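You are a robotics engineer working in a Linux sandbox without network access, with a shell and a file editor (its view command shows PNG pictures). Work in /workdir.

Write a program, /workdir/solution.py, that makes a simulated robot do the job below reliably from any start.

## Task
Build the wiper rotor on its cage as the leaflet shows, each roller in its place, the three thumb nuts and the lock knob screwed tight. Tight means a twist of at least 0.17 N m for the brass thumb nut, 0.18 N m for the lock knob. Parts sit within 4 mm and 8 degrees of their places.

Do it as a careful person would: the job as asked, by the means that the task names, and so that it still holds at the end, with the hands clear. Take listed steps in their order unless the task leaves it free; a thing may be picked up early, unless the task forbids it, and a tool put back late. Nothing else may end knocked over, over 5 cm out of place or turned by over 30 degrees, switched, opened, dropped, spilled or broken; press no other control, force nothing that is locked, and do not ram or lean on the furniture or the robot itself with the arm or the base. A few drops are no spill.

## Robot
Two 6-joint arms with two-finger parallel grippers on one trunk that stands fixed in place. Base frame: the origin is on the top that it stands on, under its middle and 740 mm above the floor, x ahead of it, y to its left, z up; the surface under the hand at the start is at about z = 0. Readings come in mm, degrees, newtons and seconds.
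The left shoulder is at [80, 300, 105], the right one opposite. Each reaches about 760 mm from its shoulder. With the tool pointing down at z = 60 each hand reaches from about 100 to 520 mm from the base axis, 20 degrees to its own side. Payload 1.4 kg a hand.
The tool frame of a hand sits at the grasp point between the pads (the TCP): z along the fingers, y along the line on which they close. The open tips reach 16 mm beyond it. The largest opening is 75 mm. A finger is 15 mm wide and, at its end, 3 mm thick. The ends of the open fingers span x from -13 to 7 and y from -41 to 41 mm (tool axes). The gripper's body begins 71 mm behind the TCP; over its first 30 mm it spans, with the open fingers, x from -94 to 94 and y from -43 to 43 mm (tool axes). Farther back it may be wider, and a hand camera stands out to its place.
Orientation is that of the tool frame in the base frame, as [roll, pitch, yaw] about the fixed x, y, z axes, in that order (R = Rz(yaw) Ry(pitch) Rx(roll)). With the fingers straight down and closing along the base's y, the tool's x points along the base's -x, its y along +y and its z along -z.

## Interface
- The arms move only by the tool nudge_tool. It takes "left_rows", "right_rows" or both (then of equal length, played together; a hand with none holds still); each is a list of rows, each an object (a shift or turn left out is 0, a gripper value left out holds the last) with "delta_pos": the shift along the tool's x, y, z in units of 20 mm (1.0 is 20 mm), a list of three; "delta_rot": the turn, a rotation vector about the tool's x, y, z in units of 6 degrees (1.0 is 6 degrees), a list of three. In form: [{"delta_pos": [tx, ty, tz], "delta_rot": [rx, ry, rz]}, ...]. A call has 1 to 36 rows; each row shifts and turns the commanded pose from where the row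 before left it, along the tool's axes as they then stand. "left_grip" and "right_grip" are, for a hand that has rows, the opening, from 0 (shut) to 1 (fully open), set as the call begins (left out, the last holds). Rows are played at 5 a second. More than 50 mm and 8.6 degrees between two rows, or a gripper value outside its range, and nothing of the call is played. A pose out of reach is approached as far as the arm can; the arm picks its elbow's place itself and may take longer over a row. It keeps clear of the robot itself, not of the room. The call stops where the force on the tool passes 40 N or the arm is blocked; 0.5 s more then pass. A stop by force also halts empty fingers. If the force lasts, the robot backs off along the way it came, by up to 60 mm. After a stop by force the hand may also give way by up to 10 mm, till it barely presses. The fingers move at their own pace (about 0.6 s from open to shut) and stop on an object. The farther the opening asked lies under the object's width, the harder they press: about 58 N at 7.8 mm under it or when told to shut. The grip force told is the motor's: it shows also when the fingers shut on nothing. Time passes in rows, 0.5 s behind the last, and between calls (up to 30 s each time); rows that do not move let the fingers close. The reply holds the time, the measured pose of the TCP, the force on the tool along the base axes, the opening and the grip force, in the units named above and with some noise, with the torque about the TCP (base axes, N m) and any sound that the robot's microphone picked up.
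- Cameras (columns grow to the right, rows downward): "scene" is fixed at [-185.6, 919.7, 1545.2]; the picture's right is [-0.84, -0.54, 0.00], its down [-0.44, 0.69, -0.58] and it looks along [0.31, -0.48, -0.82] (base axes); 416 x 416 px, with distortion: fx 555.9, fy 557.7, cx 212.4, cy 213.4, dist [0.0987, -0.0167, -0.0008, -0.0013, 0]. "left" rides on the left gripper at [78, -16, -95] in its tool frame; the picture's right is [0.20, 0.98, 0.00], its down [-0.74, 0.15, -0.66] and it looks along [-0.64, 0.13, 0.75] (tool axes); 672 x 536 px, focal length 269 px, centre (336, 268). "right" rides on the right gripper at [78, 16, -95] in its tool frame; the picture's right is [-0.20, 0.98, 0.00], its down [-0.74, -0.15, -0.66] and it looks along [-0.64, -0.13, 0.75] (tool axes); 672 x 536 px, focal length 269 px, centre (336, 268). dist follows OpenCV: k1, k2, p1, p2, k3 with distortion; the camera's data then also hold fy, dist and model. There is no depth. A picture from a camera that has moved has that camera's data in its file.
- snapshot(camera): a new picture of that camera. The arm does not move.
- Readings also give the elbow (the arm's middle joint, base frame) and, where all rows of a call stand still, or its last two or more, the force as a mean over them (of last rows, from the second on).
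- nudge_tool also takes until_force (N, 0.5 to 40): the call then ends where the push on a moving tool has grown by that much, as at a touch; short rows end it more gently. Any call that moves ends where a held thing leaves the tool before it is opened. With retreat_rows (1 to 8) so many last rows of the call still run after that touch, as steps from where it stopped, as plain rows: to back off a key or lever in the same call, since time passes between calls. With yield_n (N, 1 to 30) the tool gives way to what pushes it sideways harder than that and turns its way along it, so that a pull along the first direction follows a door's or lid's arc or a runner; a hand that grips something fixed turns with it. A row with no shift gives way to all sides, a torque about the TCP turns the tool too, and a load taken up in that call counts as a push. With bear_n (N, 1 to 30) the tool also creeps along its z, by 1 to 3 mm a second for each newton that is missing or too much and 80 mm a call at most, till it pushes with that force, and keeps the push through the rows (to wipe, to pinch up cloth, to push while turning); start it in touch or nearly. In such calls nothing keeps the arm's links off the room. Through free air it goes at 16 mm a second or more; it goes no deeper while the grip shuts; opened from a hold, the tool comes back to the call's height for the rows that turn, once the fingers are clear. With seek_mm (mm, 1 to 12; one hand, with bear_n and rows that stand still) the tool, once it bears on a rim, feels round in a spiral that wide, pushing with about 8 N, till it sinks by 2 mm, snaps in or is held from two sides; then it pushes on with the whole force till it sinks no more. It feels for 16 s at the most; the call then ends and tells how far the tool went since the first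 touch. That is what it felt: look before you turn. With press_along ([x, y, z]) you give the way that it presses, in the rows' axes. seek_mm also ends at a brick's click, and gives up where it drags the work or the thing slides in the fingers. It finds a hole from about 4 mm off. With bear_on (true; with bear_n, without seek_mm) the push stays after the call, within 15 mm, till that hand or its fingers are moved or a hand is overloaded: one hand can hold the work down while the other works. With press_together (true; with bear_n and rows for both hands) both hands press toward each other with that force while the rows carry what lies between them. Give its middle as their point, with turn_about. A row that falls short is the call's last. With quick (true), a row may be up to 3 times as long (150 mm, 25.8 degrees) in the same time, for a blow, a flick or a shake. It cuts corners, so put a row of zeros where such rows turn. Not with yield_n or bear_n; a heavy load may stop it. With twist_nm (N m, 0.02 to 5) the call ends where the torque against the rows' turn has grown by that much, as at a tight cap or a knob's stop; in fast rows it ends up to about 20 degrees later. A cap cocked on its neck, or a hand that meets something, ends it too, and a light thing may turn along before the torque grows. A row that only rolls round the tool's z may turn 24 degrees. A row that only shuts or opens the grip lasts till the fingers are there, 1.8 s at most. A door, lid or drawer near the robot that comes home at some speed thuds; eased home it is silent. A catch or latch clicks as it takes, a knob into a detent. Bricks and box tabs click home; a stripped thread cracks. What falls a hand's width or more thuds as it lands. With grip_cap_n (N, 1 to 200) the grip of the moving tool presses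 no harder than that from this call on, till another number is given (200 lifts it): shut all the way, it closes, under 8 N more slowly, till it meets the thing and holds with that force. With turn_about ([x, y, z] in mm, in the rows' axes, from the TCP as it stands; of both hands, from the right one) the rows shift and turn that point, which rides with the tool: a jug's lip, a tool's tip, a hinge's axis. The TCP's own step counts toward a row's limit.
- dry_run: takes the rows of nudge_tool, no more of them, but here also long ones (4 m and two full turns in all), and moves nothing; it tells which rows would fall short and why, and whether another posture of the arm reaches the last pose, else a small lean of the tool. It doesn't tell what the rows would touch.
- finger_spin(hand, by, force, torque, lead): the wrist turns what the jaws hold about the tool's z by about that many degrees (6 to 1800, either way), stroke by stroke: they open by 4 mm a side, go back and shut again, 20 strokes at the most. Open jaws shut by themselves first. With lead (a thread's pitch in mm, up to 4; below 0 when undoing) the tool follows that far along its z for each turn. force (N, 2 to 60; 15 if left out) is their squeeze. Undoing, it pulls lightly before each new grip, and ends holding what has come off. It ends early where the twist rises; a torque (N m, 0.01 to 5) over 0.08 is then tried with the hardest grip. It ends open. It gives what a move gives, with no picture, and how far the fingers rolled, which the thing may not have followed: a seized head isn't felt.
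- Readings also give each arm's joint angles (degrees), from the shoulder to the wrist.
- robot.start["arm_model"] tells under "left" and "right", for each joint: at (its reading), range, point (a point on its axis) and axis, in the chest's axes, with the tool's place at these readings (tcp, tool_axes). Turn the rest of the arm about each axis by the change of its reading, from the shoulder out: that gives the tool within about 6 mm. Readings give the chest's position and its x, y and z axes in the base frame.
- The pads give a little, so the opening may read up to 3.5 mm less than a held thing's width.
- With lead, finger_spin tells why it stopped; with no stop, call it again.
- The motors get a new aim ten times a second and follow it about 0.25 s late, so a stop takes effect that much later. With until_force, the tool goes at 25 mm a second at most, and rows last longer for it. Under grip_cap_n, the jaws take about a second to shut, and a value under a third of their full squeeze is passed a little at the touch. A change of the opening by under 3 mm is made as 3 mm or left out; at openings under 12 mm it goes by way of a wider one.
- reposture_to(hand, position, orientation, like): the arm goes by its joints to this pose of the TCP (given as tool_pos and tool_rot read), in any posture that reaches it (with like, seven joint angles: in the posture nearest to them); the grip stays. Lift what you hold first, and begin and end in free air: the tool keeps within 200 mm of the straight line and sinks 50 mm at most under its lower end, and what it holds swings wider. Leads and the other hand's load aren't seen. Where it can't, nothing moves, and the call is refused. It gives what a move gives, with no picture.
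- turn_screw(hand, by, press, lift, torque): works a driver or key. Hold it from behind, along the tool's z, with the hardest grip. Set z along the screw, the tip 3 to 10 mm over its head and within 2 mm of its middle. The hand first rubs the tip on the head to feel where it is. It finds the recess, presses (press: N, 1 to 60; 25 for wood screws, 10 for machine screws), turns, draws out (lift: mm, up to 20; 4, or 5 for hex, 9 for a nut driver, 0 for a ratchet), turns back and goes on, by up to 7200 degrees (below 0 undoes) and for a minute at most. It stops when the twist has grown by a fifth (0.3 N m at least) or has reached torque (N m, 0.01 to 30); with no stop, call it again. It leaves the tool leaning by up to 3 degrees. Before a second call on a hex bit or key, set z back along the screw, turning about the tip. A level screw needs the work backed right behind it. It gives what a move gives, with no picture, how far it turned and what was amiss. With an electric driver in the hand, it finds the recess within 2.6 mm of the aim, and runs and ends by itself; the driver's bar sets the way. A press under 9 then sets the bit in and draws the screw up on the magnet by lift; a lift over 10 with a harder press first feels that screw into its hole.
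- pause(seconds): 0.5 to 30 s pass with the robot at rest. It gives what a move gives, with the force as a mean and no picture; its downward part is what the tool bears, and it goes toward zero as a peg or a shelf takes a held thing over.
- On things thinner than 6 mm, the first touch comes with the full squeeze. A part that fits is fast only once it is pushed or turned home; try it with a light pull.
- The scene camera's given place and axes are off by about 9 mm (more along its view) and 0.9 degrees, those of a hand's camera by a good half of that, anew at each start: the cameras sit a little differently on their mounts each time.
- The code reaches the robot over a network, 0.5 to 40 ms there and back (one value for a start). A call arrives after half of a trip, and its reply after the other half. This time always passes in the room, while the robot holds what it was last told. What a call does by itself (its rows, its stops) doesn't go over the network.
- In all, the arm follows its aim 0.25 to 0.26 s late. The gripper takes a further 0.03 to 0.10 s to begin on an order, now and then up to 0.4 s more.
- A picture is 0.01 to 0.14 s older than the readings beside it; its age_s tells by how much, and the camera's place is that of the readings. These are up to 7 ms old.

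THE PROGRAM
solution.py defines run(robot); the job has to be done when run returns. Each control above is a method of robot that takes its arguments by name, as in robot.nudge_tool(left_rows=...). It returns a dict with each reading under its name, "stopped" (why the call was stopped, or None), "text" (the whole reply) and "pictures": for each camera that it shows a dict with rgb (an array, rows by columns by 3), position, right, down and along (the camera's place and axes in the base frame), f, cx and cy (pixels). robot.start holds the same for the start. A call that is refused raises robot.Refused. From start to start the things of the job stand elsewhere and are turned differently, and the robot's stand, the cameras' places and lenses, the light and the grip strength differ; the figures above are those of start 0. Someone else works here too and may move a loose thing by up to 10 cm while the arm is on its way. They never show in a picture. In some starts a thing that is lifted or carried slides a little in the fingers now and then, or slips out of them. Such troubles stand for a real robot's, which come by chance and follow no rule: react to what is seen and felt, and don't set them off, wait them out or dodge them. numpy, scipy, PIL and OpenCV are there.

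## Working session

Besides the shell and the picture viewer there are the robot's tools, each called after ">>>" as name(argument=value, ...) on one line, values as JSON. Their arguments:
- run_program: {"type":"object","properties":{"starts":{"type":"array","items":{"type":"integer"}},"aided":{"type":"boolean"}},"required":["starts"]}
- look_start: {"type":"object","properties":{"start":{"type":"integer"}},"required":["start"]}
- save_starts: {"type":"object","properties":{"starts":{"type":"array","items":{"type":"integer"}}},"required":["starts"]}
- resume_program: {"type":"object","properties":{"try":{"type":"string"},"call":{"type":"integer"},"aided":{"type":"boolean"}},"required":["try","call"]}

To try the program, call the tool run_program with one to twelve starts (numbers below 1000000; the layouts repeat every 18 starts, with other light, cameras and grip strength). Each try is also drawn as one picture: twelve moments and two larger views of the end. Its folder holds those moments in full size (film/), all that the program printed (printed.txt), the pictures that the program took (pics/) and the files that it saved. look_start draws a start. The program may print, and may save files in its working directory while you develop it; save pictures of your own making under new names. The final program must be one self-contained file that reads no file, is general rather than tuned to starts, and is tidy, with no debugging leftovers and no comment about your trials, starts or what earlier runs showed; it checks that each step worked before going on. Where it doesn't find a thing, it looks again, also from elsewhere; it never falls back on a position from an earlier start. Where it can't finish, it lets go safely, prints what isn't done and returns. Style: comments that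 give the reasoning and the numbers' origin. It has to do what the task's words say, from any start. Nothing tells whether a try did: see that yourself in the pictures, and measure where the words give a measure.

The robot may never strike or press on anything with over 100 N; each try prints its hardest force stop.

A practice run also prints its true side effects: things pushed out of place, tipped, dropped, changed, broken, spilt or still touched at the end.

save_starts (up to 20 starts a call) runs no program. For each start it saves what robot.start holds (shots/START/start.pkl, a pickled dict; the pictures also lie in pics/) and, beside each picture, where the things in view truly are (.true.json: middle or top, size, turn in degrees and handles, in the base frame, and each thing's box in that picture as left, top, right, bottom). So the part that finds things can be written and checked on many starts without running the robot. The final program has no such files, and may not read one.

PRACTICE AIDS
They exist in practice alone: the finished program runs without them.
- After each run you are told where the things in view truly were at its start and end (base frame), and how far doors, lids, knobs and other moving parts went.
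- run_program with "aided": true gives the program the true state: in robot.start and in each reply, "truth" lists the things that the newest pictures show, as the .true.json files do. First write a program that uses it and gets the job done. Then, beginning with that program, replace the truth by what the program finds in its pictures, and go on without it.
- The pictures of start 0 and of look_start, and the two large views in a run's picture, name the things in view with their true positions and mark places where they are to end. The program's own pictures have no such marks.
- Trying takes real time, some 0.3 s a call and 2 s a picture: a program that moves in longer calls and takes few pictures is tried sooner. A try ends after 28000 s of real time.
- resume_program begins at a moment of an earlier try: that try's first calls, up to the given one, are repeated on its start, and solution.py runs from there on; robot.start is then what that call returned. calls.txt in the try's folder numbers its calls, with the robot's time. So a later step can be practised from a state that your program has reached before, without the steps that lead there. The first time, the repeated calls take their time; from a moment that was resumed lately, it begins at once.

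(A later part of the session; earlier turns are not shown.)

```bash
cd /workdir && cat src/j_bench.py src/l_run.py
```

```text
# ---------------------------------------------------------------- the bench: what lies where


class Bench:
    """The two hands and what is known of the things on the table."""

    def __init__(self, robot):
        self.hands = [Hand(robot, "left"), Hand(robot, "right")]
        self.active = self.hands[0]  # the hand that is at work; the other one is parked
        self.base, self.ground, self.fixed, self.loose, self.mounted = None, None, [], [], []
        self.pending = None  # the part that was last let go over its place, till it is seen to be there
        self.doubted = []  # parts that were not there when a hand came for them
        self.views = []  # the pictures taken since a hand last came for a part
        self.chance = np.random.default_rng(0)

    def other(self, hand):
        return self.hands[hand is self.hands[0]]

    def missing(self):
        """The kinds of the parts whose place is not known."""
        known = [part.kind for part in self.loose + self.mounted + [hand.held for hand in self.hands if hand.held]]
        return [kind for kind in KINDS for _ in range(kind.count - known.count(kind))]

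    def obstacles(self, hand, without=None, planning=False):
        """All that the hand has to avoid, but for one part.  In planning, the other arm counts as parked."""
        other = self.other(hand)
        points = self.fixed + [surface(part, 3.5) for part in self.loose + self.mounted + [self.pending]
                               if part is not None and part is not without]
        return Obstacles(points + [arm_points(other.arm, PARKED if planning else other.q, other.gap)])

    def table(self):
        return Patch(apply(self.base, [-150, -780, 0]), apply(self.base, [780, 780, 0]))

    def survey(self):
        """Calibrates both arms and finds the parts."""
        for hand in self.hands:
            raise_hand(hand)
        for hand in self.hands:
            hand.travel(PARKED, first_obstacles(hand, self.other(hand)))
        views = [view for hand in self.hands for view in look_round(hand, self.other(hand))]
        self.base = base_frame(self.hands)
        self.loose = find_parts(self.missing(), views, self.table(), [])
        if self.missing():
            for hand in self.hands:
                obstacles = first_obstacles(hand, self.other(hand))
                views += pictures_from(hand, sweep(SURVEY_SWINGS[:0:-1] - 14), obstacles, 0)
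                hand.travel(PARKED, obstacles)
            self.loose += find_parts(self.missing(), views, self.table(), self.loose)
        self.fixed = fixed_points(views, self.table(), self.base, self.loose)
        self.ground = ground_points(views, self.table(), self.loose)

    def park(self, hand):
        if span(hand.q, PARKED) > 30:
            hand.travel(PARKED, self.obstacles(hand))

    def go(self, hand, q, opening=None, then=()):
        """Takes a hand to a posture, with the other one parked."""
        self.park(self.other(hand))
        self.active = hand
        hand.travel(q, self.obstacles(hand), opening, then)

    def views_from(self, hand, postures):
        """Pictures from those of the postures that the hand can get to."""
        for q in postures:
            try:
                self.go(hand, q)
            except Blocked:
                continue
            self.views.append(hand.look())
            yield self.views[-1]

    def views_of(self, target):
        """Pictures of a point from up to three sides with the active hand, then with the other."""
        for hand in (self.active, self.other(self.active)):
            obstacles, chosen = self.obstacles(hand, planning=True), []
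            for q in sorted(looking_postures(hand.arm, target), key=lambda q: span(q, hand.q)):
                sight = target - hand.arm.camera(q)[:3, 3]
                # The fingers stay 90 mm high, above any part whose place is not known.
                if (len(chosen) < 3 and all(angle(sight, old) > 30 for _, old in chosen)
                        and hand.arm.tool(q)[2, 3] > 90 and obstacles.clearance(hand.arm, q, hand.gap) > 22):
                    chosen.append((q, sight))
            yield from self.views_from(hand, [q for q, _ in chosen])

    def find_in(self, patch, anywhere=False):
        """Notes the missing parts that show on the patch in the latest views.  Returns whether all are known now."""
        relief, cells = self.fixed[0], np.dstack([patch.x, patch.y])

        def near(points):
            return cKDTree(points[:, :2]).query(cells, distance_upper_bound=6)[0] < 5

        if anywhere:
            # The leaflet's drawings look like parts, so even then what stands up and is wider than a part is left out.
            patch.free = ~ndimage.binary_opening(near(relief[relief[:, 2] > 20]), np.ones((19, 19)), border_value=1)
        else:
            # The rails of the ring's stand look like white rollers, and the floor like steel.
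            patch.free = near(self.ground) & ~near(relief)
        # What a hand has come for twice in vain is likely something else.
        false = [part for part in self.doubted if sum(overlap(part, other) for other in self.doubted) > 1]
        for part in find_parts(self.missing(), self.views, patch, self.loose + self.mounted + false, fallen=True):
            self.loose.append(part)
            # A part that the survey overlooked has got into the relief.
            self.fixed[0] = self.fixed[0][np.linalg.norm((self.fixed[0] - part.at)[:, :2], axis=1) > (part.kind.radius + 12) * part.upright]
        return not self.missing()

    def search(self, near):
        """Looks for the missing parts: round a place, then all over the table."""
        for _ in self.views_of(near * [1, 1, 0]):
            if len(self.views) > 1 and self.find_in(Patch(near - 250, near + 250)):
                return
        for hand in (self.active, self.other(self.active)):
            if list(self.views_from(hand, sweep(SURVEY_SWINGS + self.chance.uniform(-14, 14)))) and self.find_in(self.table()):
                return
        if not self.find_in(self.table(), anywhere=True):
            self.doubted, self.views = [], []
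            raise Lost("not to be found: " + ", ".join(kind.name for kind in self.missing()))

    def anchor(self, view, hiders):
        """Finds a picture's slack by the edges of the jig and the spider, so that it shows the tips just where they are."""
        index = np.arange(6)
        for reach in (6, 4, 3, 2):
            equations = Equations(6)
            equations.expect(index, -view.slack, 2 * SLACK)
            for thing in [PLATE, ROD_TIPS] + [part for part in self.mounted if part.kind is SPIDER]:
                match = Match(view, thing, reach, [JIG] + self.mounted + hiders)
                equations.add_edges(index, -match.rows(view.eye), match)
            view.update(view.slack + equations.solve())


# How far a part may sit from where it was thought to be in the fingers (tool axes): they centre it between
# them, but it can slide along the pads and swivel about the line between them.
IN_HAND = np.array([1.5, 0.3, 1.5, 1, 2, 1])
SLID = np.array([6, 0.5, 6, 1.5, 15, 1.5])


def gauge(bench, hand):
    """Measures where the held part is relative to the jig.  Returns the twist by which it was not where it was thought.

    Its pose in the hand is then set so that the readings give that relation, which also takes up what the
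    arm's calibration misses just here.
    """
    if not hand.holds():
        raise Failed("it has slipped out of the fingers")
    view, kind = hand.look(), hand.held.kind
    bench.anchor(view, [kind.at(view.tool @ hand.held.T)])
    guess, axes = kind.at(view.tool @ hand.held.T), view.tool[:3, :3]
    hiders = [JIG, Gripper(view.tool, view.gap)] + bench.mounted

    def fitted(spread, slides, swivels):
        starts = [view.tool @ twisted(hand.held.T, np.array([x, 0, z, 0, swivel, 0]), Z * 8) for x, z in slides for swivel in swivels]
        return fit(guess, starts, [view], spread, hiders, axes, masked=False, reaches=(4, 3, 3, 2, 2))

    share, part = fitted(IN_HAND, grid(3, 1.5), [0])
    first = share
    if share < 0.65:
        wide = fitted(SLID, grid(12, 2), range(-24, 25, 6))
        if wide[0] > max(share + 0.2, 0.6):
            share, part = wide
    LOG_("gauge", first, share, between(guess.T, part.T), view.slack)
    if share < 0.3:
        raise Failed("it does not show between the fingers as it should")
    hand.held.T = inv(hand.tool) @ part.T
    return between(guess.T, part.T)


# The task allows 4 mm; the pictures give a part's height to about 1.5 mm.
SEATED = 3.0


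def expected(bench, step, part):
    """Whether a hand has let go of the step's part over its place, and this is as low as it should have got."""
    return bench.pending is not None and part.at[2] < step.rest + SEATED


def on_rod_in(bench, view, step):
    """The step's part at the height where it best fits a picture, and its likeness there."""
    bench.anchor(view, [step.kind.at(step.at_height(step.rest))])
    scored = []
    for z in np.r_[step.rest, step.bottom:step.entry + 2:2.5]:
        T = step.at_height(z)
        share, part = fit(step.kind.at(T), [T], [view], [0.3, 0.3, 1.5, 1, 1, 1], [JIG] + bench.mounted, reaches=(3, 2, 2))
        # The spider's round steps look rather like a disc, so what is not expected has to show more plainly.
        scored.append((likeness(share, part, [view]) - 0.18 * (not expected(bench, step, part)), part))
        if scored[0][0] > 0.8:
            break
    return max(scored, key=lambda pair: pair[0])


def seen_on_rod(bench, step):
    """The step's part as it shows on its rod or shaft, at whatever height; None if it is not there."""
    likely = []
    for view in itertools.islice(bench.views_of(step.at_height(step.rest + step.kind.height / 2)[:3, 3]), 4):
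        score, part = on_rod_in(bench, view, step)
        LOG_("seen", score, part.at[2] - step.rest)
        if score > 0.65 and expected(bench, step, part):
            return part
        # Before the leaflet, a bare rod may pass for a white roller; but not from two sides at the same height.
        if score > 0.42:
            if any(abs(part.at[2] - other.at[2]) < 4 for _, other in likely):
                return part
            likely.append((score, part))
    return next((part for score, part in likely if score > 0.5 and expected(bench, step, part)), None)
# ---------------------------------------------------------------- the job


def bring(bench, step):
    """Takes a part to its place, or one stage nearer to it."""
    parts = [part for part in bench.loose if part.kind is step.kind]
    parts = [part for part in parts if hung_up(part)] or parts
    if not parts:
        raise Failed("none is known to be on the table")
    way = direct_way(bench, step, parts) or relay_way(bench, step, parts)
    if way is None:
        # They may have been seen wrongly, so they are looked for anew, and every posture gets another chance.
        bench.loose = [part for part in bench.loose if part not in parts]
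        bench.doubted += parts
        for hand in bench.hands:
            hand.refused = []
        raise Failed("no hand can get at it")
    LOG_("way", way.hand.name, way.rating, angle((way.part.T @ way.grip)[:3, 2], -Z), way.part.tilt, apply(inv(bench.base), way.part.at),
         way.landing and (apply(inv(bench.base), way.landing.at), way.landing.tilt))
    pick(bench, way)
    if way.landing is None:
        put_on(bench, way.hand, step)
    else:
        set_down(bench, way.hand, way.landing)


def free_hand(bench):
    hand = bench.active
    if hand.held is not None and hand.holds():
        put_away(bench, hand)
    hand.held = None


def take_stock(bench, step):
    """Finds out where the part has got to.  Returns it if it rests in its place."""
    free_hand(bench)
    near = bench.active.tool[:3, 3]
    bench.loose = [part for part in bench.loose if not hung_up(part)]
    part = seen_on_rod(bench, step) if step.begun and step.kind in bench.missing() else None
    if part is not None and part.at[2] < step.rest + SEATED:
        return part
    bench.pending = None
    if part is not None:
        print(f"{step.name} has hung up {part.at[2] - step.rest:.0f} mm too high")
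        bench.loose.append(part)
    elif bench.missing():
        bench.search(near)
    return None


def mount(bench, step):
    """Gets a part to rest in its place, whatever happens to it on the way."""
    patience = 16
    while patience > 0:
        for action, cost in ((bring, 1), (take_stock, 0)):
            try:
                part = None if action is bring and (bench.active.held or bench.pending) else action(bench, step)
            except Failed as trouble:
                print(f"Trouble with {step.name}: {trouble}")
                part, cost = None, {Blocked: 0.25, Lost: 4}.get(type(trouble), 1)
            if part is not None:
                return part
            patience -= cost
    raise Failed(f"{step.name} could not be mounted")


def tighten(bench, step, part):
    """Screws a nut or knob home, and looks whether it has gone down all the way."""
    left = RUN_DOWN[step.kind]
    for last in (False, False, False, False, True):
        try:
            tight = screw(bench, step, part, left)
        except Failed as trouble:
            print(f"Trouble in screwing {step.name}: {trouble}")
            tight = False
        part = seen_on_rod(bench, step)
        if part is None:
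            bench.pending = None
            part, left = mount(bench, step), RUN_DOWN[step.kind]
        elif part.at[2] < step.bottom + SEATED and (tight or last):
            if not tight:
                print(f"Not sure that {step.name} is tight: the fingers slip before they feel it")
            return
        else:
            # A picture gives the height to half a turn or so; too few turns do less harm than too many.
            left = max(part.at[2] - step.bottom - 0.5, 0) * 360
    raise Failed(f"{step.name} could not be screwed home")


def run(robot):
    bench, steps = Bench(robot), leaflet_steps()
    try:
        bench.survey()
        while steps:
            step = steps[0]
            BEGIN_(bench, step)
            for hand in bench.hands:
                hand.refused = []
            part = mount(bench, step)
            if step.threaded:
                tighten(bench, step, part)
            bench.mounted.append(step.kind.at(step.seat))
            bench.pending = None
            steps.pop(0)
    except Failed as trouble:
        print(f"Gave up: {trouble}.  Not done: " + "; ".join(step.name for step in steps))
    try:
        if bench.fixed:
            free_hand(bench)
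            bench.park(bench.active)
    except Failed as trouble:
        print(f"The hands could not be cleared away: {trouble}")
```

```bash
cd /workdir && cat src/k_work.py
```

```text
# ---------------------------------------------------------------- taking parts and setting them down

# The wrist cannot point the fingers straight down as high as the rods' tips, so parts are mounted with leaning
# fingers.  At the table they can lean from about 40 degrees back to 45 forward.
MOUNTING_PITCHES = (30, 24, 36, 42, 50, 55, 60)


class Way:
    """Which hand takes which part, and how (the tool's pose in the part's frame); where it goes, if onto the table."""

    def __init__(self, rating, hand, part, grip, landing=None):
        self.rating, self.hand, self.part, self.grip, self.landing = rating, hand, part, grip, landing


def direct_way(bench, step, parts):
    """The best way in which one hand can take one of the parts and mount it, or None."""
    ways, period = [], step.kind.period or 15
    for hand in bench.hands:
        everything = bench.obstacles(hand, planning=True)
        near = [bench.obstacles(hand, part, planning=True) for part in parts]
        for pitch in MOUNTING_PITCHES:
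            placings = {}
            for part, obstacles in zip(parts, near):
                # A part that lies is taken with the fingers leant back, and stands up as they lean forward.
                table_pitch = pitch - part.tilt * (not part.upright)
                for rating, grip in pick_options(hand, part, table_pitch, obstacles) if table_pitch > -42 else []:
                    top_grip = from_above(step.kind, grip)
                    # Grips that differ by whole periods of the part are mounted alike.
                    alike = round(heading(top_grip[:3, 1])) % period, round(top_grip[2, 2], 1), round(top_grip[2, 3])
                    if alike not in placings:
                        placings[alike] = top_grip[2, 2] < 0 and place_option(hand, top_grip, step, everything)
                    if placings[alike]:
                        rating += placings[alike][0] - abs(pitch - 30) / 3 + (hand is bench.active)
                        ways.append(Way(rating, hand, part, grip))
            if any(way.hand is hand and way.rating > -4 for way in ways):
                break
    # What stands near the jig should go first, as the growing rotor will be in the way.
    return max(ways, key=lambda way: way.rating + max(160 - np.linalg.norm(way.part.middle[:2]), 0) / 5, default=None)


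def free_spots(bench, kind, hands):
    """Places on the table for a part, with room for the fingers, that lie well for the hands; the best first."""
    x, y = np.mgrid[190:480:20, -560:561:20].reshape(2, -1)
    spots = apply(bench.base, np.c_[x, y, 0 * x])
    points = np.vstack(bench.fixed + [surface(part, 8) for part in bench.loose])
    free = cKDTree(points[:, :2]).query(spots[:, :2])[0] - kind.size
    # An arm is most at ease about 330 mm from its shoulder.
    shoulders = [apply(hand.arm.foot(), hand.arm.shoulder) * [1, 1, 0] for hand in hands]
    awkward = np.max([abs(np.linalg.norm(spots - shoulder, axis=1) - 330) for shoulder in shoulders], axis=0)
    chosen = []
    for i in np.argsort(awkward / 3 - np.minimum(free, 75)):
        if free[i] > 12 and len(chosen) < 10 and all(np.linalg.norm(spots[i] - spot) > 40 for spot in chosen):
            chosen.append(spots[i])
    return chosen


def landing_pitches(kind, grip, tilt):
    """The fingers' pitches at which a part in this grip can be let go so that it settles with the tilt.

    Each comes with the pitch at which it would have just that tilt.  The less it has to rock the better.
    """
    if by_its_ends(grip):
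        return [(pitch, pitch) for pitch in (30, 0) if tilt == 90]
    axis = tool_turn(0, 0) @ grip[2, :3]
    lean = heading([axis[2], axis[0]])
    exact = {round(wrap(lean - sign * tilt, 180 if kind.either_way else 360), 1) for sign in (1, -1)}
    pairs = [(pitch - math.copysign(share * kind.catch, pitch), pitch) for share in (0, 0.4, 0.7, 1) for pitch in exact]
    return [pair for pair in pairs if (-70 if kind is DISC else -45) < pair[0] < 70]


def landing(hand, kind, grip, tilt, spot, obstacles):
    """The part as it is best let go over the spot and as it will then rest, or None."""
    def part_at(bearing, pitch, fall=0):
        return kind.resting(spot + Z * fall, tool_turn(bearing, pitch) @ grip[:3, :3].T)

    # The disc cannot be turned over by halves, as it does not stand on its rim.  To take it past that, the fingers
    # have to lean so far that the gripper would touch the table, so it is let go from a little higher up.
    for fall, (pitch, exact) in itertools.product((0, 15, 25, 35) if kind is DISC else [0], landing_pitches(kind, grip, tilt)):
        rated = [(rate_on_table(hand, part_at(bearing, pitch, fall), grip, obstacles), bearing) for bearing in range(0, 360, 15)]
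        best = max([pair for pair in rated if pair[0] is not None], default=None)
        if best:
            return part_at(best[1], pitch, fall), part_at(best[1], exact)
    return None


def table_picks(bench, parts):
    """The best ways to take one of the parts, for each hand and pitch; the best first."""
    picks = []
    for cramped, nudge in ((False, 0), (True, 0), (True, 7)):
        for hand, part in itertools.product(bench.hands, parts):
            obstacles = bench.obstacles(hand, part, planning=True)
            obstacles.nudge = nudge
            for pitch in range(-40, 61, 5) if cramped or not part.upright else range(-40, 46, 10):
                options = sorted(pick_options(hand, part, pitch, obstacles, cramped), key=lambda pair: -pair[0])
                picks += [Way(rating - abs(pitch - 30) / 8 - nudge, hand, part, grip) for rating, grip in options[:1 if part.upright else 2]]
        if any(way.rating > -8 for way in picks):
            break
    return sorted(picks, key=lambda way: -way.rating)


def relay_way(bench, step, parts):
    """A way to move one of the parts to where it can be mounted from; else to where it is nearer upright or easier to take."""
    kind, picks, first = step.kind, table_picks(bench, parts), None
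    nearest = min(bench.hands, key=lambda hand: np.linalg.norm(apply(hand.arm.foot(), hand.arm.shoulder)))
    for tilt in kind.tilts:
        able = [way for way in picks if tilt < way.part.tilt + 20 and landing_pitches(kind, way.grip, tilt)]
        # A part that is to be righted is taken with the pitch that leaves least for the way down.
        able.sort(key=lambda way: max(abs(landing_pitches(kind, way.grip, tilt)[0][1]), 45))
        for way in [way for hand in bench.hands for way in [way for way in able if way.hand is hand][:2]]:
            obstacles = bench.obstacles(way.hand, way.part, planning=True)
            spots = free_spots(bench, kind, [way.hand, nearest]) + free_spots(bench, kind, [way.hand])
            landings = filter(None, (landing(way.hand, kind, way.grip, tilt, spot, obstacles) for spot in spots))
            for release, settled in itertools.islice(landings, 4):
                relay = Way(way.rating, way.hand, way.part, way.grip, release)
                if direct_way(bench, step, [settled]):
                    return relay
                first = first or relay
    return first


def pick(bench, way):
    """Looks at a part from close above, takes it and lifts it."""
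    hand, part, kind = way.hand, way.part, way.part.kind
    rise, spare, T = Z * hover_for(part), Z * spare_of(part, way.grip), part.T @ way.grip
    bench.go(hand, hand.posture(shifted(T, rise)), opening_for(part, way.grip), then=[hand.posture(shifted(T, spare))])
    view, bench.views = hand.look(), []
    bench.loose.remove(part)
    others = [JIG] + bench.mounted + bench.loose
    spread = np.maximum(CLOSE_BY, [0, 0, 0, 2, 2, 0]) if kind is RING or part.sprawls else CLOSE_BY
    share, seen = fit(part, around(part.T, 10, 2), [view], spread, others, reaches=(5, 4, 3, 2, 2))
    LOG_("pick fit", kind.name, share, colour_share(seen, [view]), between(part.T, seen.T))
    if likeness(share, seen, [view]) < 0.5:
        # If it is found here again, the next try will come from another side.
        hand.refused.append(hand.q)
        bench.doubted.append(part)
        raise Failed("it is no longer where it was")
    over = 180 in kind.tilts and other_way_up(seen, view, others)
    bench.loose.append(over or seen)
    if over:
        raise Failed("it is the other way up than was thought")
    T = seen.T @ way.grip
    hand.settle(hand.posture(shifted(T, rise)))
    # Beside its own feet the robot may not let the fingers go all the way down.
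    descents = filter(None, (hand.line_rows(shifted(T, share * spare), 7) for share in (0, 0.4, 0.7, 1)))
    rows = next(filter(hand.allowed, descents), None)
    if rows is None:
        hand.refused.append(hand.q)
        raise Blocked("seen from close by, it is out of reach in this way")
    bench.loose.remove(seen)
    why = hand.play(rows) or hand.play(hand.still(4), 0)
    LOG_("shut", hand.gap, between(T, hand.tool)[:3], hand.force, why)
    # The pads give, so the gap reads up to 3.5 mm less than the part's width.
    if why or not -5.5 < hand.gap - width_of(part, way.grip) < 4.5:
        bench.doubted.append(part)
        hand.grip(opening_for(part, way.grip))
        hand.line(shifted(T, rise), 9)
        raise Failed("the fingers missed it")
    # The fingers have pushed the part to the middle between them.
    in_hand = inv(hand.tool) @ seen.T
    hand.held = kind.at(shifted(in_hand, -Y * apply(in_hand, way.grip[:3, 3])[1]))
    hand.line(shifted(hand.goal, rise), 9)


def set_down(bench, hand, part):
    """Puts the held part on the table in the pose of "part", and lifts the open fingers away."""
    grip, rise = inv(hand.held.T), Z * hover_for(part)
    T = part.T @ grip
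    bench.go(hand, hand.posture(shifted(T, rise)), then=[hand.posture(T)])
    # The command goes 2 mm too low, so that the part surely touches.
    hand.line(shifted(T, -Z * 2), 5)
    LOG_("set down", part.kind.at(hand.tool @ hand.held.T).heights(), hand.force)
    hand.held = None
    hand.grip(hand.gap + 13)
    hand.line(shifted(T, rise), 7)


def put_away(bench, hand):
    """Sets the held part down on a free spot, upright if it can."""
    kind, grip, obstacles = hand.held.kind, inv(hand.held.T), bench.obstacles(hand, planning=True)
    for tilt in kind.tilts:
        for spot in free_spots(bench, kind, [hand]):
            found = landing(hand, kind, grip, tilt, spot, obstacles)
            if found:
                return set_down(bench, hand, found[0])
    raise Failed(f"there is no place to set the {kind.name} down")


# ---------------------------------------------------------------- putting parts on


def held_height(hand):
    return (hand.tool @ hand.held.T)[2, 3]


def stir(hand, step, turn, radius):
    """Presses the part lightly on the ledge that it has caught on, and circles it till its bore finds the way.

    The arm yields by a millimetre to each newton, so a command 5 mm too low presses with 5 N.  What has to
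    fit in its turn as well is rocked to and fro meanwhile.
    """
    z, grip = held_height(hand) - 5, inv(hand.held.T)
    rock = {RING: 1.5, SPIDER: 1.5, COUPLING: 2 * radius}.get(step.kind, 0)
    shares = np.r_[np.linspace(0.3, 1, 14), 1, 1, 0.8, 0.5, 0, 0]
    hand.move([hand.posture(shifted(step.at_height(z, turn + rock * share * math.sin(0.7 * i)), polar(radius * share, 50 * i)) @ grip)
               for i, share in enumerate(shares)])


def lower(bench, hand, step, turn):
    """Takes the held part down over the tip and each ledge.  Returns whether it went all the way."""
    grip = inv(hand.held.T)
    lowest = lowest_height(hand, grip, step, turn, bench.obstacles(hand))
    for ledge in step.ledges:
        goal = max(ledge - 12, lowest - 5)
        for radius in (3, 5, 7, None):
            hand.line(step.at_height(goal, turn) @ grip, 4)
            LOG_("lower", goal - ledge, between(step.at_height(ledge, turn), hand.tool @ hand.held.T), hand.force)
            if held_height(hand) < ledge - 3.2:
                break
            if radius is None:
                return False
            stir(hand, step, turn, radius)
    if step.threaded:
        # Its 5 mm of lead-in are too little to go by the readings of so soft an arm.
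        gauge(bench, hand)
        LOG_("on the stud", between(step.at_height(step.rest, turn), hand.tool @ hand.held.T))
        return held_height(hand) < step.rest + LEAD_IN / 2
    if goal > lowest - 2:
        hand.line(step.at_height(lowest - 2 * (lowest == step.rest), turn) @ grip, 9)
    LOG_("lowest", held_height(hand) - lowest, lowest - step.rest, hand.force)
    return True


def withdraw(bench, hand, step):
    """Lets go and lifts the fingers clear of the tip and of the part."""
    hand.held, bench.pending = None, step.kind.at(step.at_height(step.rest))
    hand.grip(release_for(step.kind))
    T, top = hand.goal, max(step.entry, step.rest + step.kind.height)
    for height in (28, 22, 16, 0, -20):
        rows = hand.line_rows(shifted(T, Z * max(top + height - T[2, 3], 10)), 14)
        if rows and hand.allowed(rows):
            return hand.move(rows)


def bring_over(bench, hand, step):
    """Brings the held part to just above its tip, upright as measured.  Returns the turn that it has there."""
    for _ in range(4):
        option = place_option(hand, inv(hand.held.T), step, bench.obstacles(hand, planning=True))
        if option is None:
            break
        over, down = (hand.posture(step.at_height(z, option[1]) @ inv(hand.held.T)) for z in (step.entry + ABOVE, step.entry))
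        try:
            bench.go(hand, over, then=[down])
        except Blocked:
            continue
        moved = gauge(bench, hand)
        q = hand.arm.solve(step.at_height(step.entry + 8, option[1]) @ inv(hand.held.T), 1)
        # If it has slid or swivelled much, the hand has to go to a new posture and measure again.
        if q is not None and np.linalg.norm(moved[:3]) < 5 and np.linalg.norm(moved[3:]) < 4:
            for _ in range(3):
                if np.linalg.norm(hand.settle(q)[:2]) < 1.2:
                    break
            return option[1]
    raise Failed("it sits badly in the hand")


def put_on(bench, hand, step):
    """Takes the held part down its rod or the shaft and lets it go."""
    step.begun = True
    hand.held.T = inv(from_above(step.kind, inv(hand.held.T)))
    for _ in range(4):
        turn = bring_over(bench, hand, step)
        over = step.at_height(step.entry + ABOVE, turn) @ inv(hand.held.T)
        try:
            if lower(bench, hand, step, turn):
                return withdraw(bench, hand, step)
        except Failed as trouble:
            print(f"While lowering {step.name}: {trouble}")
            if not hand.holds():
                return withdraw(bench, hand, step)
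        hand.line(over, 6)
    raise Failed("it would not go on")


# ---------------------------------------------------------------- screwing

# The task asks for 0.17 and 0.18 N m; the arm's friction adds up to 0.07 N m to a reading.
TIGHT = 0.25
# From the first thread to the seat, in degrees: about six turns of 1 mm.
RUN_DOWN = {NUT: 2140, KNOB: 2215}
# A seated nut goes on by some 30 degrees while the twist rises and the fingers begin to slip on it.  In a long
# stroke they would then wander off it, so the last strokes are short, and they add up to well over those 30 degrees.
SHORT_STROKE, OVERRUN = 24, 110


def widest_stroke(bench, step):
    """The hand, grip and range of turns that give the longest stroke round a nut or knob.

    The wrist's own roll is of no use, as the fingers lean; the whole hand swings about the stud.
    """
    best, turns = (0,), np.arange(-180, 180, 4)
    for hand in bench.hands:
        obstacles = bench.obstacles(hand, bench.pending, planning=True)
        for pitch in (16, 20, 30, 42, 55):
            grip = grip_at(Z * (step.kind.reach + 1.5), tool_turn(0, pitch))
            free = [all(rate_column(hand, step.at_height(step.bottom, turn) @ grip, (0, step.rest - step.bottom + 1), gap, obstacles, 2.5)
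                        is not None for gap in (step.kind.width - 1.5, release_for(step.kind))) for turn in turns]
            for stretch, in ndimage.find_objects(ndimage.label(free)[0]):
                low, high = turns[stretch][[0, -1]]
                hover = hand.arm.solve(step.at_height(step.rest + 16, (low + high) / 2) @ grip)
                rating = min(high - low, 140) - abs(pitch - 30) / 3
                if hover is not None and rating > best[0] and all(span(hover, q) > 50 for q in hand.refused):
                    best = (rating, hand, grip, low, high)
    if best[0] < 12:
        raise Failed("no hand can turn it")
    return best[1:]


def twist_about(hand, point):
    """The clockwise twist that the hand puts on an upright axis through the point, N m."""
    to_world = hand.arm.foot()[:3, :3]
    return (to_world @ hand.torque + np.cross((hand.tool[:3, 3] - point) / 1000, to_world @ hand.force))[2]


def screw(bench, step, part, left):
    """Turns a nut or knob clockwise, stroke by stroke, by the degrees that are left to its seat, and on till it is tight.

    Returns whether it has twice withstood the twist that counts as tight.
    """
    hand, grip, low, high = widest_stroke(bench, step)
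    middle, z, opening = (low + high) / 2, part.at[2], release_for(step.kind)
    LOG_("stroke", hand.name, low, high, angle(grip[:3, 2], -Z), left)

    def arc(start, end):
        turns = np.linspace(start, end, int(abs(end - start) / 8) + 2)
        return [hand.posture(step.at_height(z, middle + turn) @ grip) for turn in np.r_[start, turns]]

    def turn_now():
        return wrap(heading((inv(step.seat) @ hand.tool @ inv(grip))[:3, 0]) - middle)

    bench.go(hand, hand.posture(step.at_height(max(z, step.rest - 2) + 16, middle) @ grip), opening + 4)
    felt = 0
    try:
        hand.line(step.at_height(z, middle) @ grip, 5)
        hand.lag = np.zeros(6)
        while left > -(OVERRUN if felt >= 2 else 5 * OVERRUN):
            half = np.clip(0 if felt else left - 20, SHORT_STROKE, high - low) / 2
            hand.move(arc(turn_now(), half), opening)
            # Over many strokes the command could drift off the stud; booking half of each miss keeps it there.
            hand.aim = (hand.aim + hand.q) / 2
            # The strokes that tighten it run to their end; the others stop where the twist rises.
            stopped = hand.play(arc(half, -half), 0, **({} if -OVERRUN < left < 45 else {"twist_nm": TIGHT}))
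            if not hand.holds():
                raise Failed("the fingers lost it")
            turned = max(half - turn_now(), 10)
            left, z = left - turned, max(step.bottom, min(z, part.at[2] - 1) - turned / 360)
            if "torque" in (stopped or "") or twist_about(hand, part.at) > TIGHT:
                felt += 1
                # The seat is not where the count has it if it is first felt later, or three times in a row sooner.
                left = 0 if felt == (1 if left < 0 else 3) else left
            elif left > 45:
                felt = 0
            STROKE_(hand, step, stopped, turned, left, felt)
        return felt >= 2
    finally:
        hand.move(arc(turn_now(), 0), opening)
        hand.line(step.at_height(step.rest + 14, middle) @ grip, 6)
```

```bash
cd /workdir && cat src/i_plan.py src/d_models.py
```

```text
# ---------------------------------------------------------------- the steps, and the ways to do them


class Step:
    """A part's place ("seat"), and the heights of the tip and of the ledges on which it may catch on its way there."""

    def __init__(self, kind, where, seat, ledges):
        self.kind, self.seat, self.entry = kind, seat, ledges[0]
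        self.name = f"the {kind.name} {where}"
        self.bottom = seat[2, 3]
        self.ledges = [z for z in ledges if z > self.bottom + 3]
        # A nut or knob drops over the plain lead-in of its stud and then rests on the thread.
        self.threaded = kind in (NUT, KNOB)
        self.rest = self.entry - LEAD_IN if self.threaded else self.bottom
        self.begun = False  # whether a hand has set out for the place with a part

    def at_height(self, z, turn=0.0):
        return shifted(self.seat, Z * (z - self.bottom)) @ pose(turn=rmat(Z * turn))


LEAD_IN = 5.5
SHAFT_TOP = SPIDER_SEAT + SPIDER.height
# The leaflet's pictures 2, 3, 5 and 6: each rod's rollers from the bottom up.  The ring (picture 4) lies halfway.
ROLLERS = {"red": (LONG, SHORT, MEDIUM, MEDIUM), "green": (MEDIUM, MEDIUM, SHORT, LONG), "yellow": (SHORT, LONG, LONG, SHORT)}


def leaflet_steps():
    """The leaflet's pictures 2 to 11."""
    steps, tops, rod = [], dict.fromkeys(RODS, CAGE_TOP), (ROD_TOP, ROD_SHOULDER)
    for layer in range(4):
        if layer == 2:
            steps.append(Step(RING, "on the rods", pose(Z * tops["red"]), rod))
            tops = {name: z + RING.height for name, z in tops.items()}
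        for name, kinds in ROLLERS.items():
            steps.append(Step(kinds[layer], f"in layer {layer + 1} of the {name} rod", pose(RODS[name] + Z * tops[name]), rod))
            tops[name] += kinds[layer].height
    steps.append(Step(SPIDER, "on the rods", pose(Z * SPIDER_SEAT), (ROD_TOP,)))
    steps += [Step(NUT, f"on the {name} rod", pose(at + Z * (SPIDER_SEAT + 6)), (ROD_TOP,)) for name, at in RODS.items()]
    shaft = (SHAFT_TOP, SPIDER_SEAT + 60.5, SPIDER_SEAT + 41.6)
    return steps + [Step(kind, "on the shaft", pose(Z * (SPIDER_SEAT + z)), shaft) for kind, z in ((DISC, 28.2), (COUPLING, 41.6), (KNOB, 61.8))]


# The last 16 mm of a finger's pad, a wedge, in the tool frame.
PAD = np.array([[x, 0, z] for z in range(17) for x in range(-20, 8) if x >= -4 - 0.93 * (16 - z)], float)


def grip_at(at, turn):
    """The tool's pose in which the pads' lowest corner is as high as a point, and their lowest 9 mm centre on it."""
    pad = PAD @ turn.T
    lowest = pad[:, 2].min()
    return pose(at - np.r_[pad[pad[:, 2] < lowest + 9, :2].mean(axis=0), lowest], turn)


def grips_on(part, pitch, cramped=False):
    """The poses of the tool, in a part's frame, in which it can take that part with the fingers leant by pitch.

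    For a cramped place there are more of them: near the part's top and, if it lies, by its two ends.
    """
    kind = part.kind
    if part.upright:
        if kind is RING:
            # Across its wall, between two holes, so that the fingers go down between the rods.
            spots = [(polar(40, b + aside), b + aside + way) for b in (60, 180, 300) for aside in (0, -18, 18) for way in (90, -90)]
        else:
            # The coupling is drawn round but is 24 mm across one way and 28 the other, in step with its hexagon.
            spots = [(np.zeros(3), b) for b in range(0, 360, 6 if cramped else 60 if kind is COUPLING else 15)]
        heights = {kind.reach, kind.reach + kind.spare * cramped}
        return [grip_at(at + Z * height, tool_turn(bearing, pitch)) for at, bearing in spots for height in heights]
    # What has fallen over is taken across its axis, with the pads reaching 6 mm below it.
    axis = heading(part.T[:3, 2])
    at = part.middle - Z * min(6, part.middle[2] - part.heights()[0] - 2.5)
    spots = [(at, bearing) for bearing in (range(0, 360, 15) if part.tilt > 160 else (axis, axis + 180))]
    if cramped and kind.either_way:
        spots += [(at - polar(before, axis + way), axis + way) for way in (90, -90) for before in (0, 4)]
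    return [inv(part.T) @ grip_at(at, tool_turn(bearing, pitch)) for at, bearing in spots]


def by_its_ends(grip):
    return abs(grip[2, 1]) > 0.7


def from_above(kind, grip):
    """A grip on a part that may go on either way up, counted from the end that is to be its top."""
    return pose(Z * kind.height, rmat(X * 180)) @ grip if kind.either_way and grip[2, 2] > 0 else grip


def width_of(part, grip):
    """How wide a part is where the fingers take it."""
    kind = part.kind
    return kind.height if by_its_ends(grip) else kind.width if part.upright or kind is SPIDER else 2 * kind.radius


def opening_for(part, grip):
    return width_of(part, grip) + 13


def spare_of(part, grip):
    """How much higher than in this grip the pads could still take a part."""
    return max(part.kind.reach + part.kind.spare - apply(grip, PAD)[:, 2].min(), 0) * part.upright


def release_for(kind):
    return kind.width + 7


def hung_up(part):
    """Whether a loose part is on a rod or the shaft."""
    return part.heights()[0] > CAGE_TOP + 3 and np.linalg.norm(part.at[:2]) < 50


def hover_for(part):
    """How far above its grip the hand waits and looks, and how far it lifts: clear of the part's top and of its rod."""
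    low, high = part.heights()
    tip = SHAFT_TOP if part.kind in (DISC, COUPLING, KNOB) else ROD_TOP
    return max(35, high - low - part.kind.reach + 12, (tip + 12 - low) * hung_up(part))


def comfort(q):
    """Less near a joint's limit, with a straight elbow or with a wrist that is bent far aside."""
    return min(room(q), 10) / 2 - max(55 - q[2], 0) / 4 - abs(q[4] - 90) / 12


def rate_column(hand, T, heights, gap, obstacles, least=3.0):
    """How good it is to move the tool straight up and down through these heights above T; None if it can't be done."""
    postures = []
    for height in heights:
        postures.append(hand.arm.solve(shifted(T, Z * height)))
        if postures[-1] is None or any(span(postures[-1], q) < 50 for q in hand.refused):
            return None
    clear = 20.0
    for q in postures:
        clear = min(clear, obstacles.from_arm(hand.arm, q, gap))
        if clear < least:
            return None
    return min(map(comfort, postures)) - 40 / clear


def rate_on_table(hand, part, grip, obstacles):
    """How good a grip is for taking a part from the table or setting it down there."""
    rise = hover_for(part)
    return rate_column(hand, part.T @ grip, (0, rise / 2, rise), opening_for(part, grip), obstacles)


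def pick_options(hand, part, pitch, obstacles, cramped=False):
    """The grips with which a hand can take a part, each with its rating."""
    rated = [(rate_on_table(hand, part, grip, obstacles), grip) for grip in grips_on(part, pitch, cramped)]
    return [(rating, grip) for rating, grip in rated if rating is not None]


ABOVE = 20.0  # a part comes in so far above the tip that it has to go over


def lowest_height(hand, grip, step, turn, obstacles):
    """How far down its rod the hand can take a part before the gripper or the arm comes near anything."""
    lowest = step.entry
    for z in np.linspace(step.entry, step.rest, int((step.entry - step.rest) / 7) + 2):
        q = hand.arm.solve(step.at_height(z, turn) @ grip)
        if q is None or obstacles.from_arm(hand.arm, q, release_for(step.kind)) < 3:
            break
        lowest = z
    return lowest


def place_option(hand, grip, step, obstacles):
    """The best turn of the part for this step, with its rating, or None.  The less it has to slide by itself the better."""
    heights, rated = (ABOVE, 0, max(step.rest, step.ledges[-1] - 10) - step.entry), []
    for turn in range(0, 360, step.kind.period or 15):
        T = step.at_height(step.entry, turn) @ grip
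        rating = rate_column(hand, T, heights, release_for(step.kind), obstacles)
        if rating is not None:
            # The shaft hides some of a nut from the camera if the line of sight passes it within 16 mm.
            aside = from_line(np.zeros((1, 2)), (T @ hand.arm.told_mount)[:2, 3], step.seat[:2, 3])[0]
            rated.append((rating - 0.7 * max(16 - aside, 0) * (step.kind is NUT), turn))
    return max([(rating - (lowest_height(hand, grip, step, turn, obstacles) - step.rest) / 15, turn)
                for rating, turn in sorted(rated)[-7:]], default=None)


def looking_postures(arm, target):
    """Postures in which the camera looks down at a point from 20 or 30 cm, with the fingers out of the way."""
    for bearing in range(-180, 180, 15):
        for distance, elevation, pitch in ((190, 30, 38), (200, 45, 22), (260, 50, 20), (280, 35, 35), (330, 65, 5)):
            eye = target - distance * polar(math.cos(math.radians(elevation)), bearing, -math.sin(math.radians(elevation)))
            turn = tool_turn(bearing, pitch)
            q = arm.solve(pose(eye - turn @ arm.told_mount[:3, 3], turn), 4)
            if q is not None:
                yield q


# ---------------------------------------------------------------- what the gripper, the jig and the parts look like

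# All sizes that the task does not give were measured in the hand cameras' pictures.


def box(x, y, z):
    return np.array([[a, b, c] for a in x for b in y for c in z], float)


def finger_shape(sign):
    """Three straight pieces of one finger's outline, in the tool frame with y counted from its pad."""
    ends = np.array([[(6.76, 2.95, 11.4), (6.56, 6.6, -8.4)], [(6.65, 8.8, -16), (7.55, 19.85, -45)],
                     [(-11.5, -0.2, 7), (-52.7, 2.2, -37.8)]]) * [1, sign, 1]
    return Shape(edges=[segment(a, b, 12) for a, b in ends], fillers=[drum(0.5, -71, -70)])


FINGER_TIP = np.vstack([box((7, -4), (0, 2.6), (16,)), box((7, -30), (0, 7.5), (-12,))])
FINGER_ROOT = np.vstack([FINGER_TIP[4:], box((9, -74), (3, 26), (-57, -82)), box((-90,), (3, 26), (-62, -82))])
CARRIAGE = box((12, -94), (-46, 46), (-68, -96))


def gripper_outline(gap):
    """The gripper as convex pieces, each given by its corners."""
    return [(piece + Y * gap / 2) * [1, sign, 1] for piece in (FINGER_TIP, FINGER_ROOT) for sign in (1, -1)] + [CARRIAGE]


def faces(corners):
    """The planes that bound a convex body: rows of a normal and an offset."""
    return np.unique(np.round(ConvexHull(corners).equations, 4), axis=0)


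class Gripper:
    """A gripper as something that hides things.  It counts 1 mm bigger, since its own edges are not wanted."""

    def __init__(self, T, gap):
        self.T, self.pieces = T, [faces(corners) - [0, 0, 0, 1] for corners in gripper_outline(gap)]

    def ball(self):
        return apply(self.T, [-30, 0, -50]), 100

    def hides(self, points, eye):
        back, hidden = inv(self.T), np.zeros(len(points), bool)
        for planes in self.pieces:
            a, b = (apply(back, p) @ planes[:, :3].T + planes[:, 3] for p in (points, eye))
            crossing = a / (a - b + 1e-9)
            hidden |= np.where(a > b, crossing, 0).max(axis=1) < np.where(a < b, crossing, 1).min(axis=1)
        return hidden


# The jig, measured in pictures from many sides.  Its rods are named by the dots at their feet.
RODS = {"green": polar(40, 0), "red": polar(40, 120), "yellow": polar(40, -120)}
DOTS = {"green": np.array([62.8, 0.8, 10]), "red": np.array([-30.75, 55, 10]), "yellow": np.array([-30.8, -53.2, 10])}
CAGE_TOP, SPIDER_SEAT, ROD_SHOULDER, ROD_TOP = 18.0, 156.8, 157.5, 175.0
ROD_DRUMS = [d for at in RODS.values() for d in (drum(4, CAGE_TOP, ROD_SHOULDER, at=at), drum(3, ROD_SHOULDER, ROD_TOP, at=at))]
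PLATE_EDGES = [polygon([(-79.8, -84.9), (74.4, -84.9), (74.4, 84.9), (-79.8, 84.9)], 10, 7),
               polygon([(-77.4, -42.8), (-66.1, -42.8), (-66.1, 42.8), (-77.4, 42.8)], 10, 5),
               circle(49.9, CAGE_TOP), circle(28.9, CAGE_TOP)] + [circle(9, 10, at) for at in DOTS.values()]
PLATE_FILLERS = [drum(49.9, 10, CAGE_TOP, 28.9)] + [drum(9, 10, 19, at=polar(52, b)) for b in (60, 180, 300)]
PLATE = Thing("jig", Shape(edges=PLATE_EDGES, fillers=PLATE_FILLERS + ROD_DRUMS), np.eye(4))
ROD_TIPS = Thing("jig", Shape([drum(r, bottom, top, at=at) for at in RODS.values()
                               for r, bottom, top in ((4, 120, ROD_SHOULDER), (3, ROD_SHOULDER, ROD_TOP))]), np.eye(4))
JIG = Thing("jig", Shape(ROD_DRUMS, PLATE_EDGES, PLATE_FILLERS), np.eye(4))


def hexagon(radius, z):
    return polygon([polar(radius, b)[:2] for b in range(0, 360, 60)], z, 1.7)


def spider_shape():
    edges, fillers = [hexagon(6.35, 60.5)], [drum(5.5, 41.6, 60.5)]
    edges += [segment(polar(6.35, b, 41.6), polar(6.35, b, 60.5), 4) for b in range(0, 360, 60)]
    for b in (0, 120, 240):
        one_arm = [circle(3.25, 6, (40, 0), 10)]
        for z in (0, 6):
            one_arm += [segment(polar(16.5, 60 * side, z), [41, 10.05 * side, z], 8) for side in (1, -1)]
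            one_arm += [np.roll(circle(10.1, z, (40, 0), 20), 5, axis=0)[:10]]
        edges.append(np.vstack(one_arm) @ np.kron(np.eye(2), rmat(Z * b)).T)
        fillers += [drum(10.1, 0, 6, 3.25, polar(40, b))] + [drum(13.6 - r / 10, 0, 6, at=polar(r, b)) for r in (5, 11, 17, 22, 26)]
    return Shape([drum(9, 6, 28.2), drum(6.75, 28.2, 41.6), drum(2.9, 60.5, 72.2)], edges, fillers)


class Kind:
    """A sort of part.  Its frame has its origin in the middle of its underside, as it is to be mounted.

    Its colour shows best at the height "face".  It is gripped across "width": when upright with the fingertips
    down at the height "reach" or, if need be, up to "spare" higher; when lying at its "waist".  It looks the same
    after a turn by "period" about its axis (0: after any turn), and "either_way" if it may also be upside down.
    After a fall its axis has one of the "tilts", and it settles into such a tilt by itself from "catch" degrees
    off (by its centre of weight).
    """

    def __init__(self, name, count, colour, shape, face, width, reach, spare, waist, tilts, catch, period=0, either_way=False):
        self.name, self.count, self.colour, self.shape, self.face = name, count, colour, shape, face
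        self.width, self.reach, self.spare, self.waist, self.tilts, self.catch = width, reach, spare, waist, tilts, catch
        self.period, self.either_way = period, either_way
        solids = shape.solids
        self.height = solids[:, 4].max()
        self.radius = (np.hypot(solids[:, 0], solids[:, 1]) + solids[:, 2]).max()
        self.size = max(self.radius, min(self.height, 45))

    def at(self, T):
        return Part(self, self.shape, T)

    def resting(self, spot, turn):
        """The part, so turned, with its waist over the spot and its lowest point as high as the spot."""
        part = self.at(pose(spot - turn @ Z * self.waist, turn))
        return self.at(shifted(part.T, Z * (spot[2] - part.heights()[0])))


class Part(Thing):
    @property
    def tilt(self):
        tilt = angle(self.T[:3, 2], Z)
        return min(tilt, 180 - tilt) if self.kind.either_way else tilt

    @property
    def upright(self):
        return self.tilt < 25

    @property
    def sprawls(self):
        """Whether it is the spider and has fallen over; it then rests on two arms and the tip of its shaft."""
        return self.kind is SPIDER and not self.upright

    @property
    def middle(self):
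        return apply(self.T, Z * self.kind.waist)

    def heights(self):
        """How high its lowest and its highest point are."""
        x, y, radius, bottom, top, _ = self.shape.solids.T
        ends = np.array([apply(self.T, np.c_[x, y, z])[:, 2] for z in (bottom, top)])
        rim = radius * math.sin(math.radians(self.tilt))
        return (ends - rim).min(), (ends + rim).max()


def roller(name, colour, height):
    return Kind(name + " roller", 4, colour, Shape([drum(10, 0, height, 4.5)]), face=height, width=20,
                reach=max(4, height - 24), spare=min(height - 11, 17), waist=height / 2, tilts=(0, 90), catch=11, either_way=True)


LONG, MEDIUM, SHORT = roller("long", "white", 42), roller("medium", "brown", 32), roller("short", "black", 22)
RING = Kind("guide ring", 1, "tan", Shape([drum(50, 0, 8, 30)], [circle(4.7, 8, at, 12) for at in RODS.values()]),
            face=8, width=20, reach=3, spare=0, waist=4, tilts=(0,), catch=11, period=120, either_way=True)
SPIDER = Kind("drive spider", 1, "steel", spider_shape(),
              face=6, width=18, reach=10, spare=10, waist=20, tilts=(0, 112), catch=36, period=120)
NUT = Kind("thumb nut", 3, "brass", Shape([drum(11, 4.5, 13.8, 3.3), drum(7.3, 0, 4.5, 3.3)]),
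           face=13.8, width=22, reach=3.5, spare=4.5, waist=9, tilts=(0, 45, 90, 180), catch=16)
DISC = Kind("spreader disc", 1, "steel", Shape([drum(28.2, 0, 2.2), drum(11.6, 4, 13, 7.2)], [], [drum(11.6, 0, 4, 7.2)]),
            face=2.2, width=23, reach=4.5, spare=2.5, waist=1, tilts=(0, 180), catch=72)
COUPLING = Kind("hex coupling", 1, "blue", Shape([drum(14.1, 0, 20.2)], [hexagon(6.7, 20.2)]),
                face=20.2, width=24.2, reach=4, spare=9, waist=10, tilts=(0, 90), catch=16, period=60, either_way=True)
KNOB = Kind("lock knob", 1, "black", Shape([drum(15.1, 5, 13.2), drum(8, 0, 5)], [circle(13.1, 15.8)], [drum(13.1, 13.2, 15.8)]),
            face=13.2, width=30, reach=3.5, spare=4.5, waist=9, tilts=(0, 90, 180), catch=11)
KINDS = [LONG, MEDIUM, SHORT, RING, SPIDER, NUT, DISC, COUPLING, KNOB]
```

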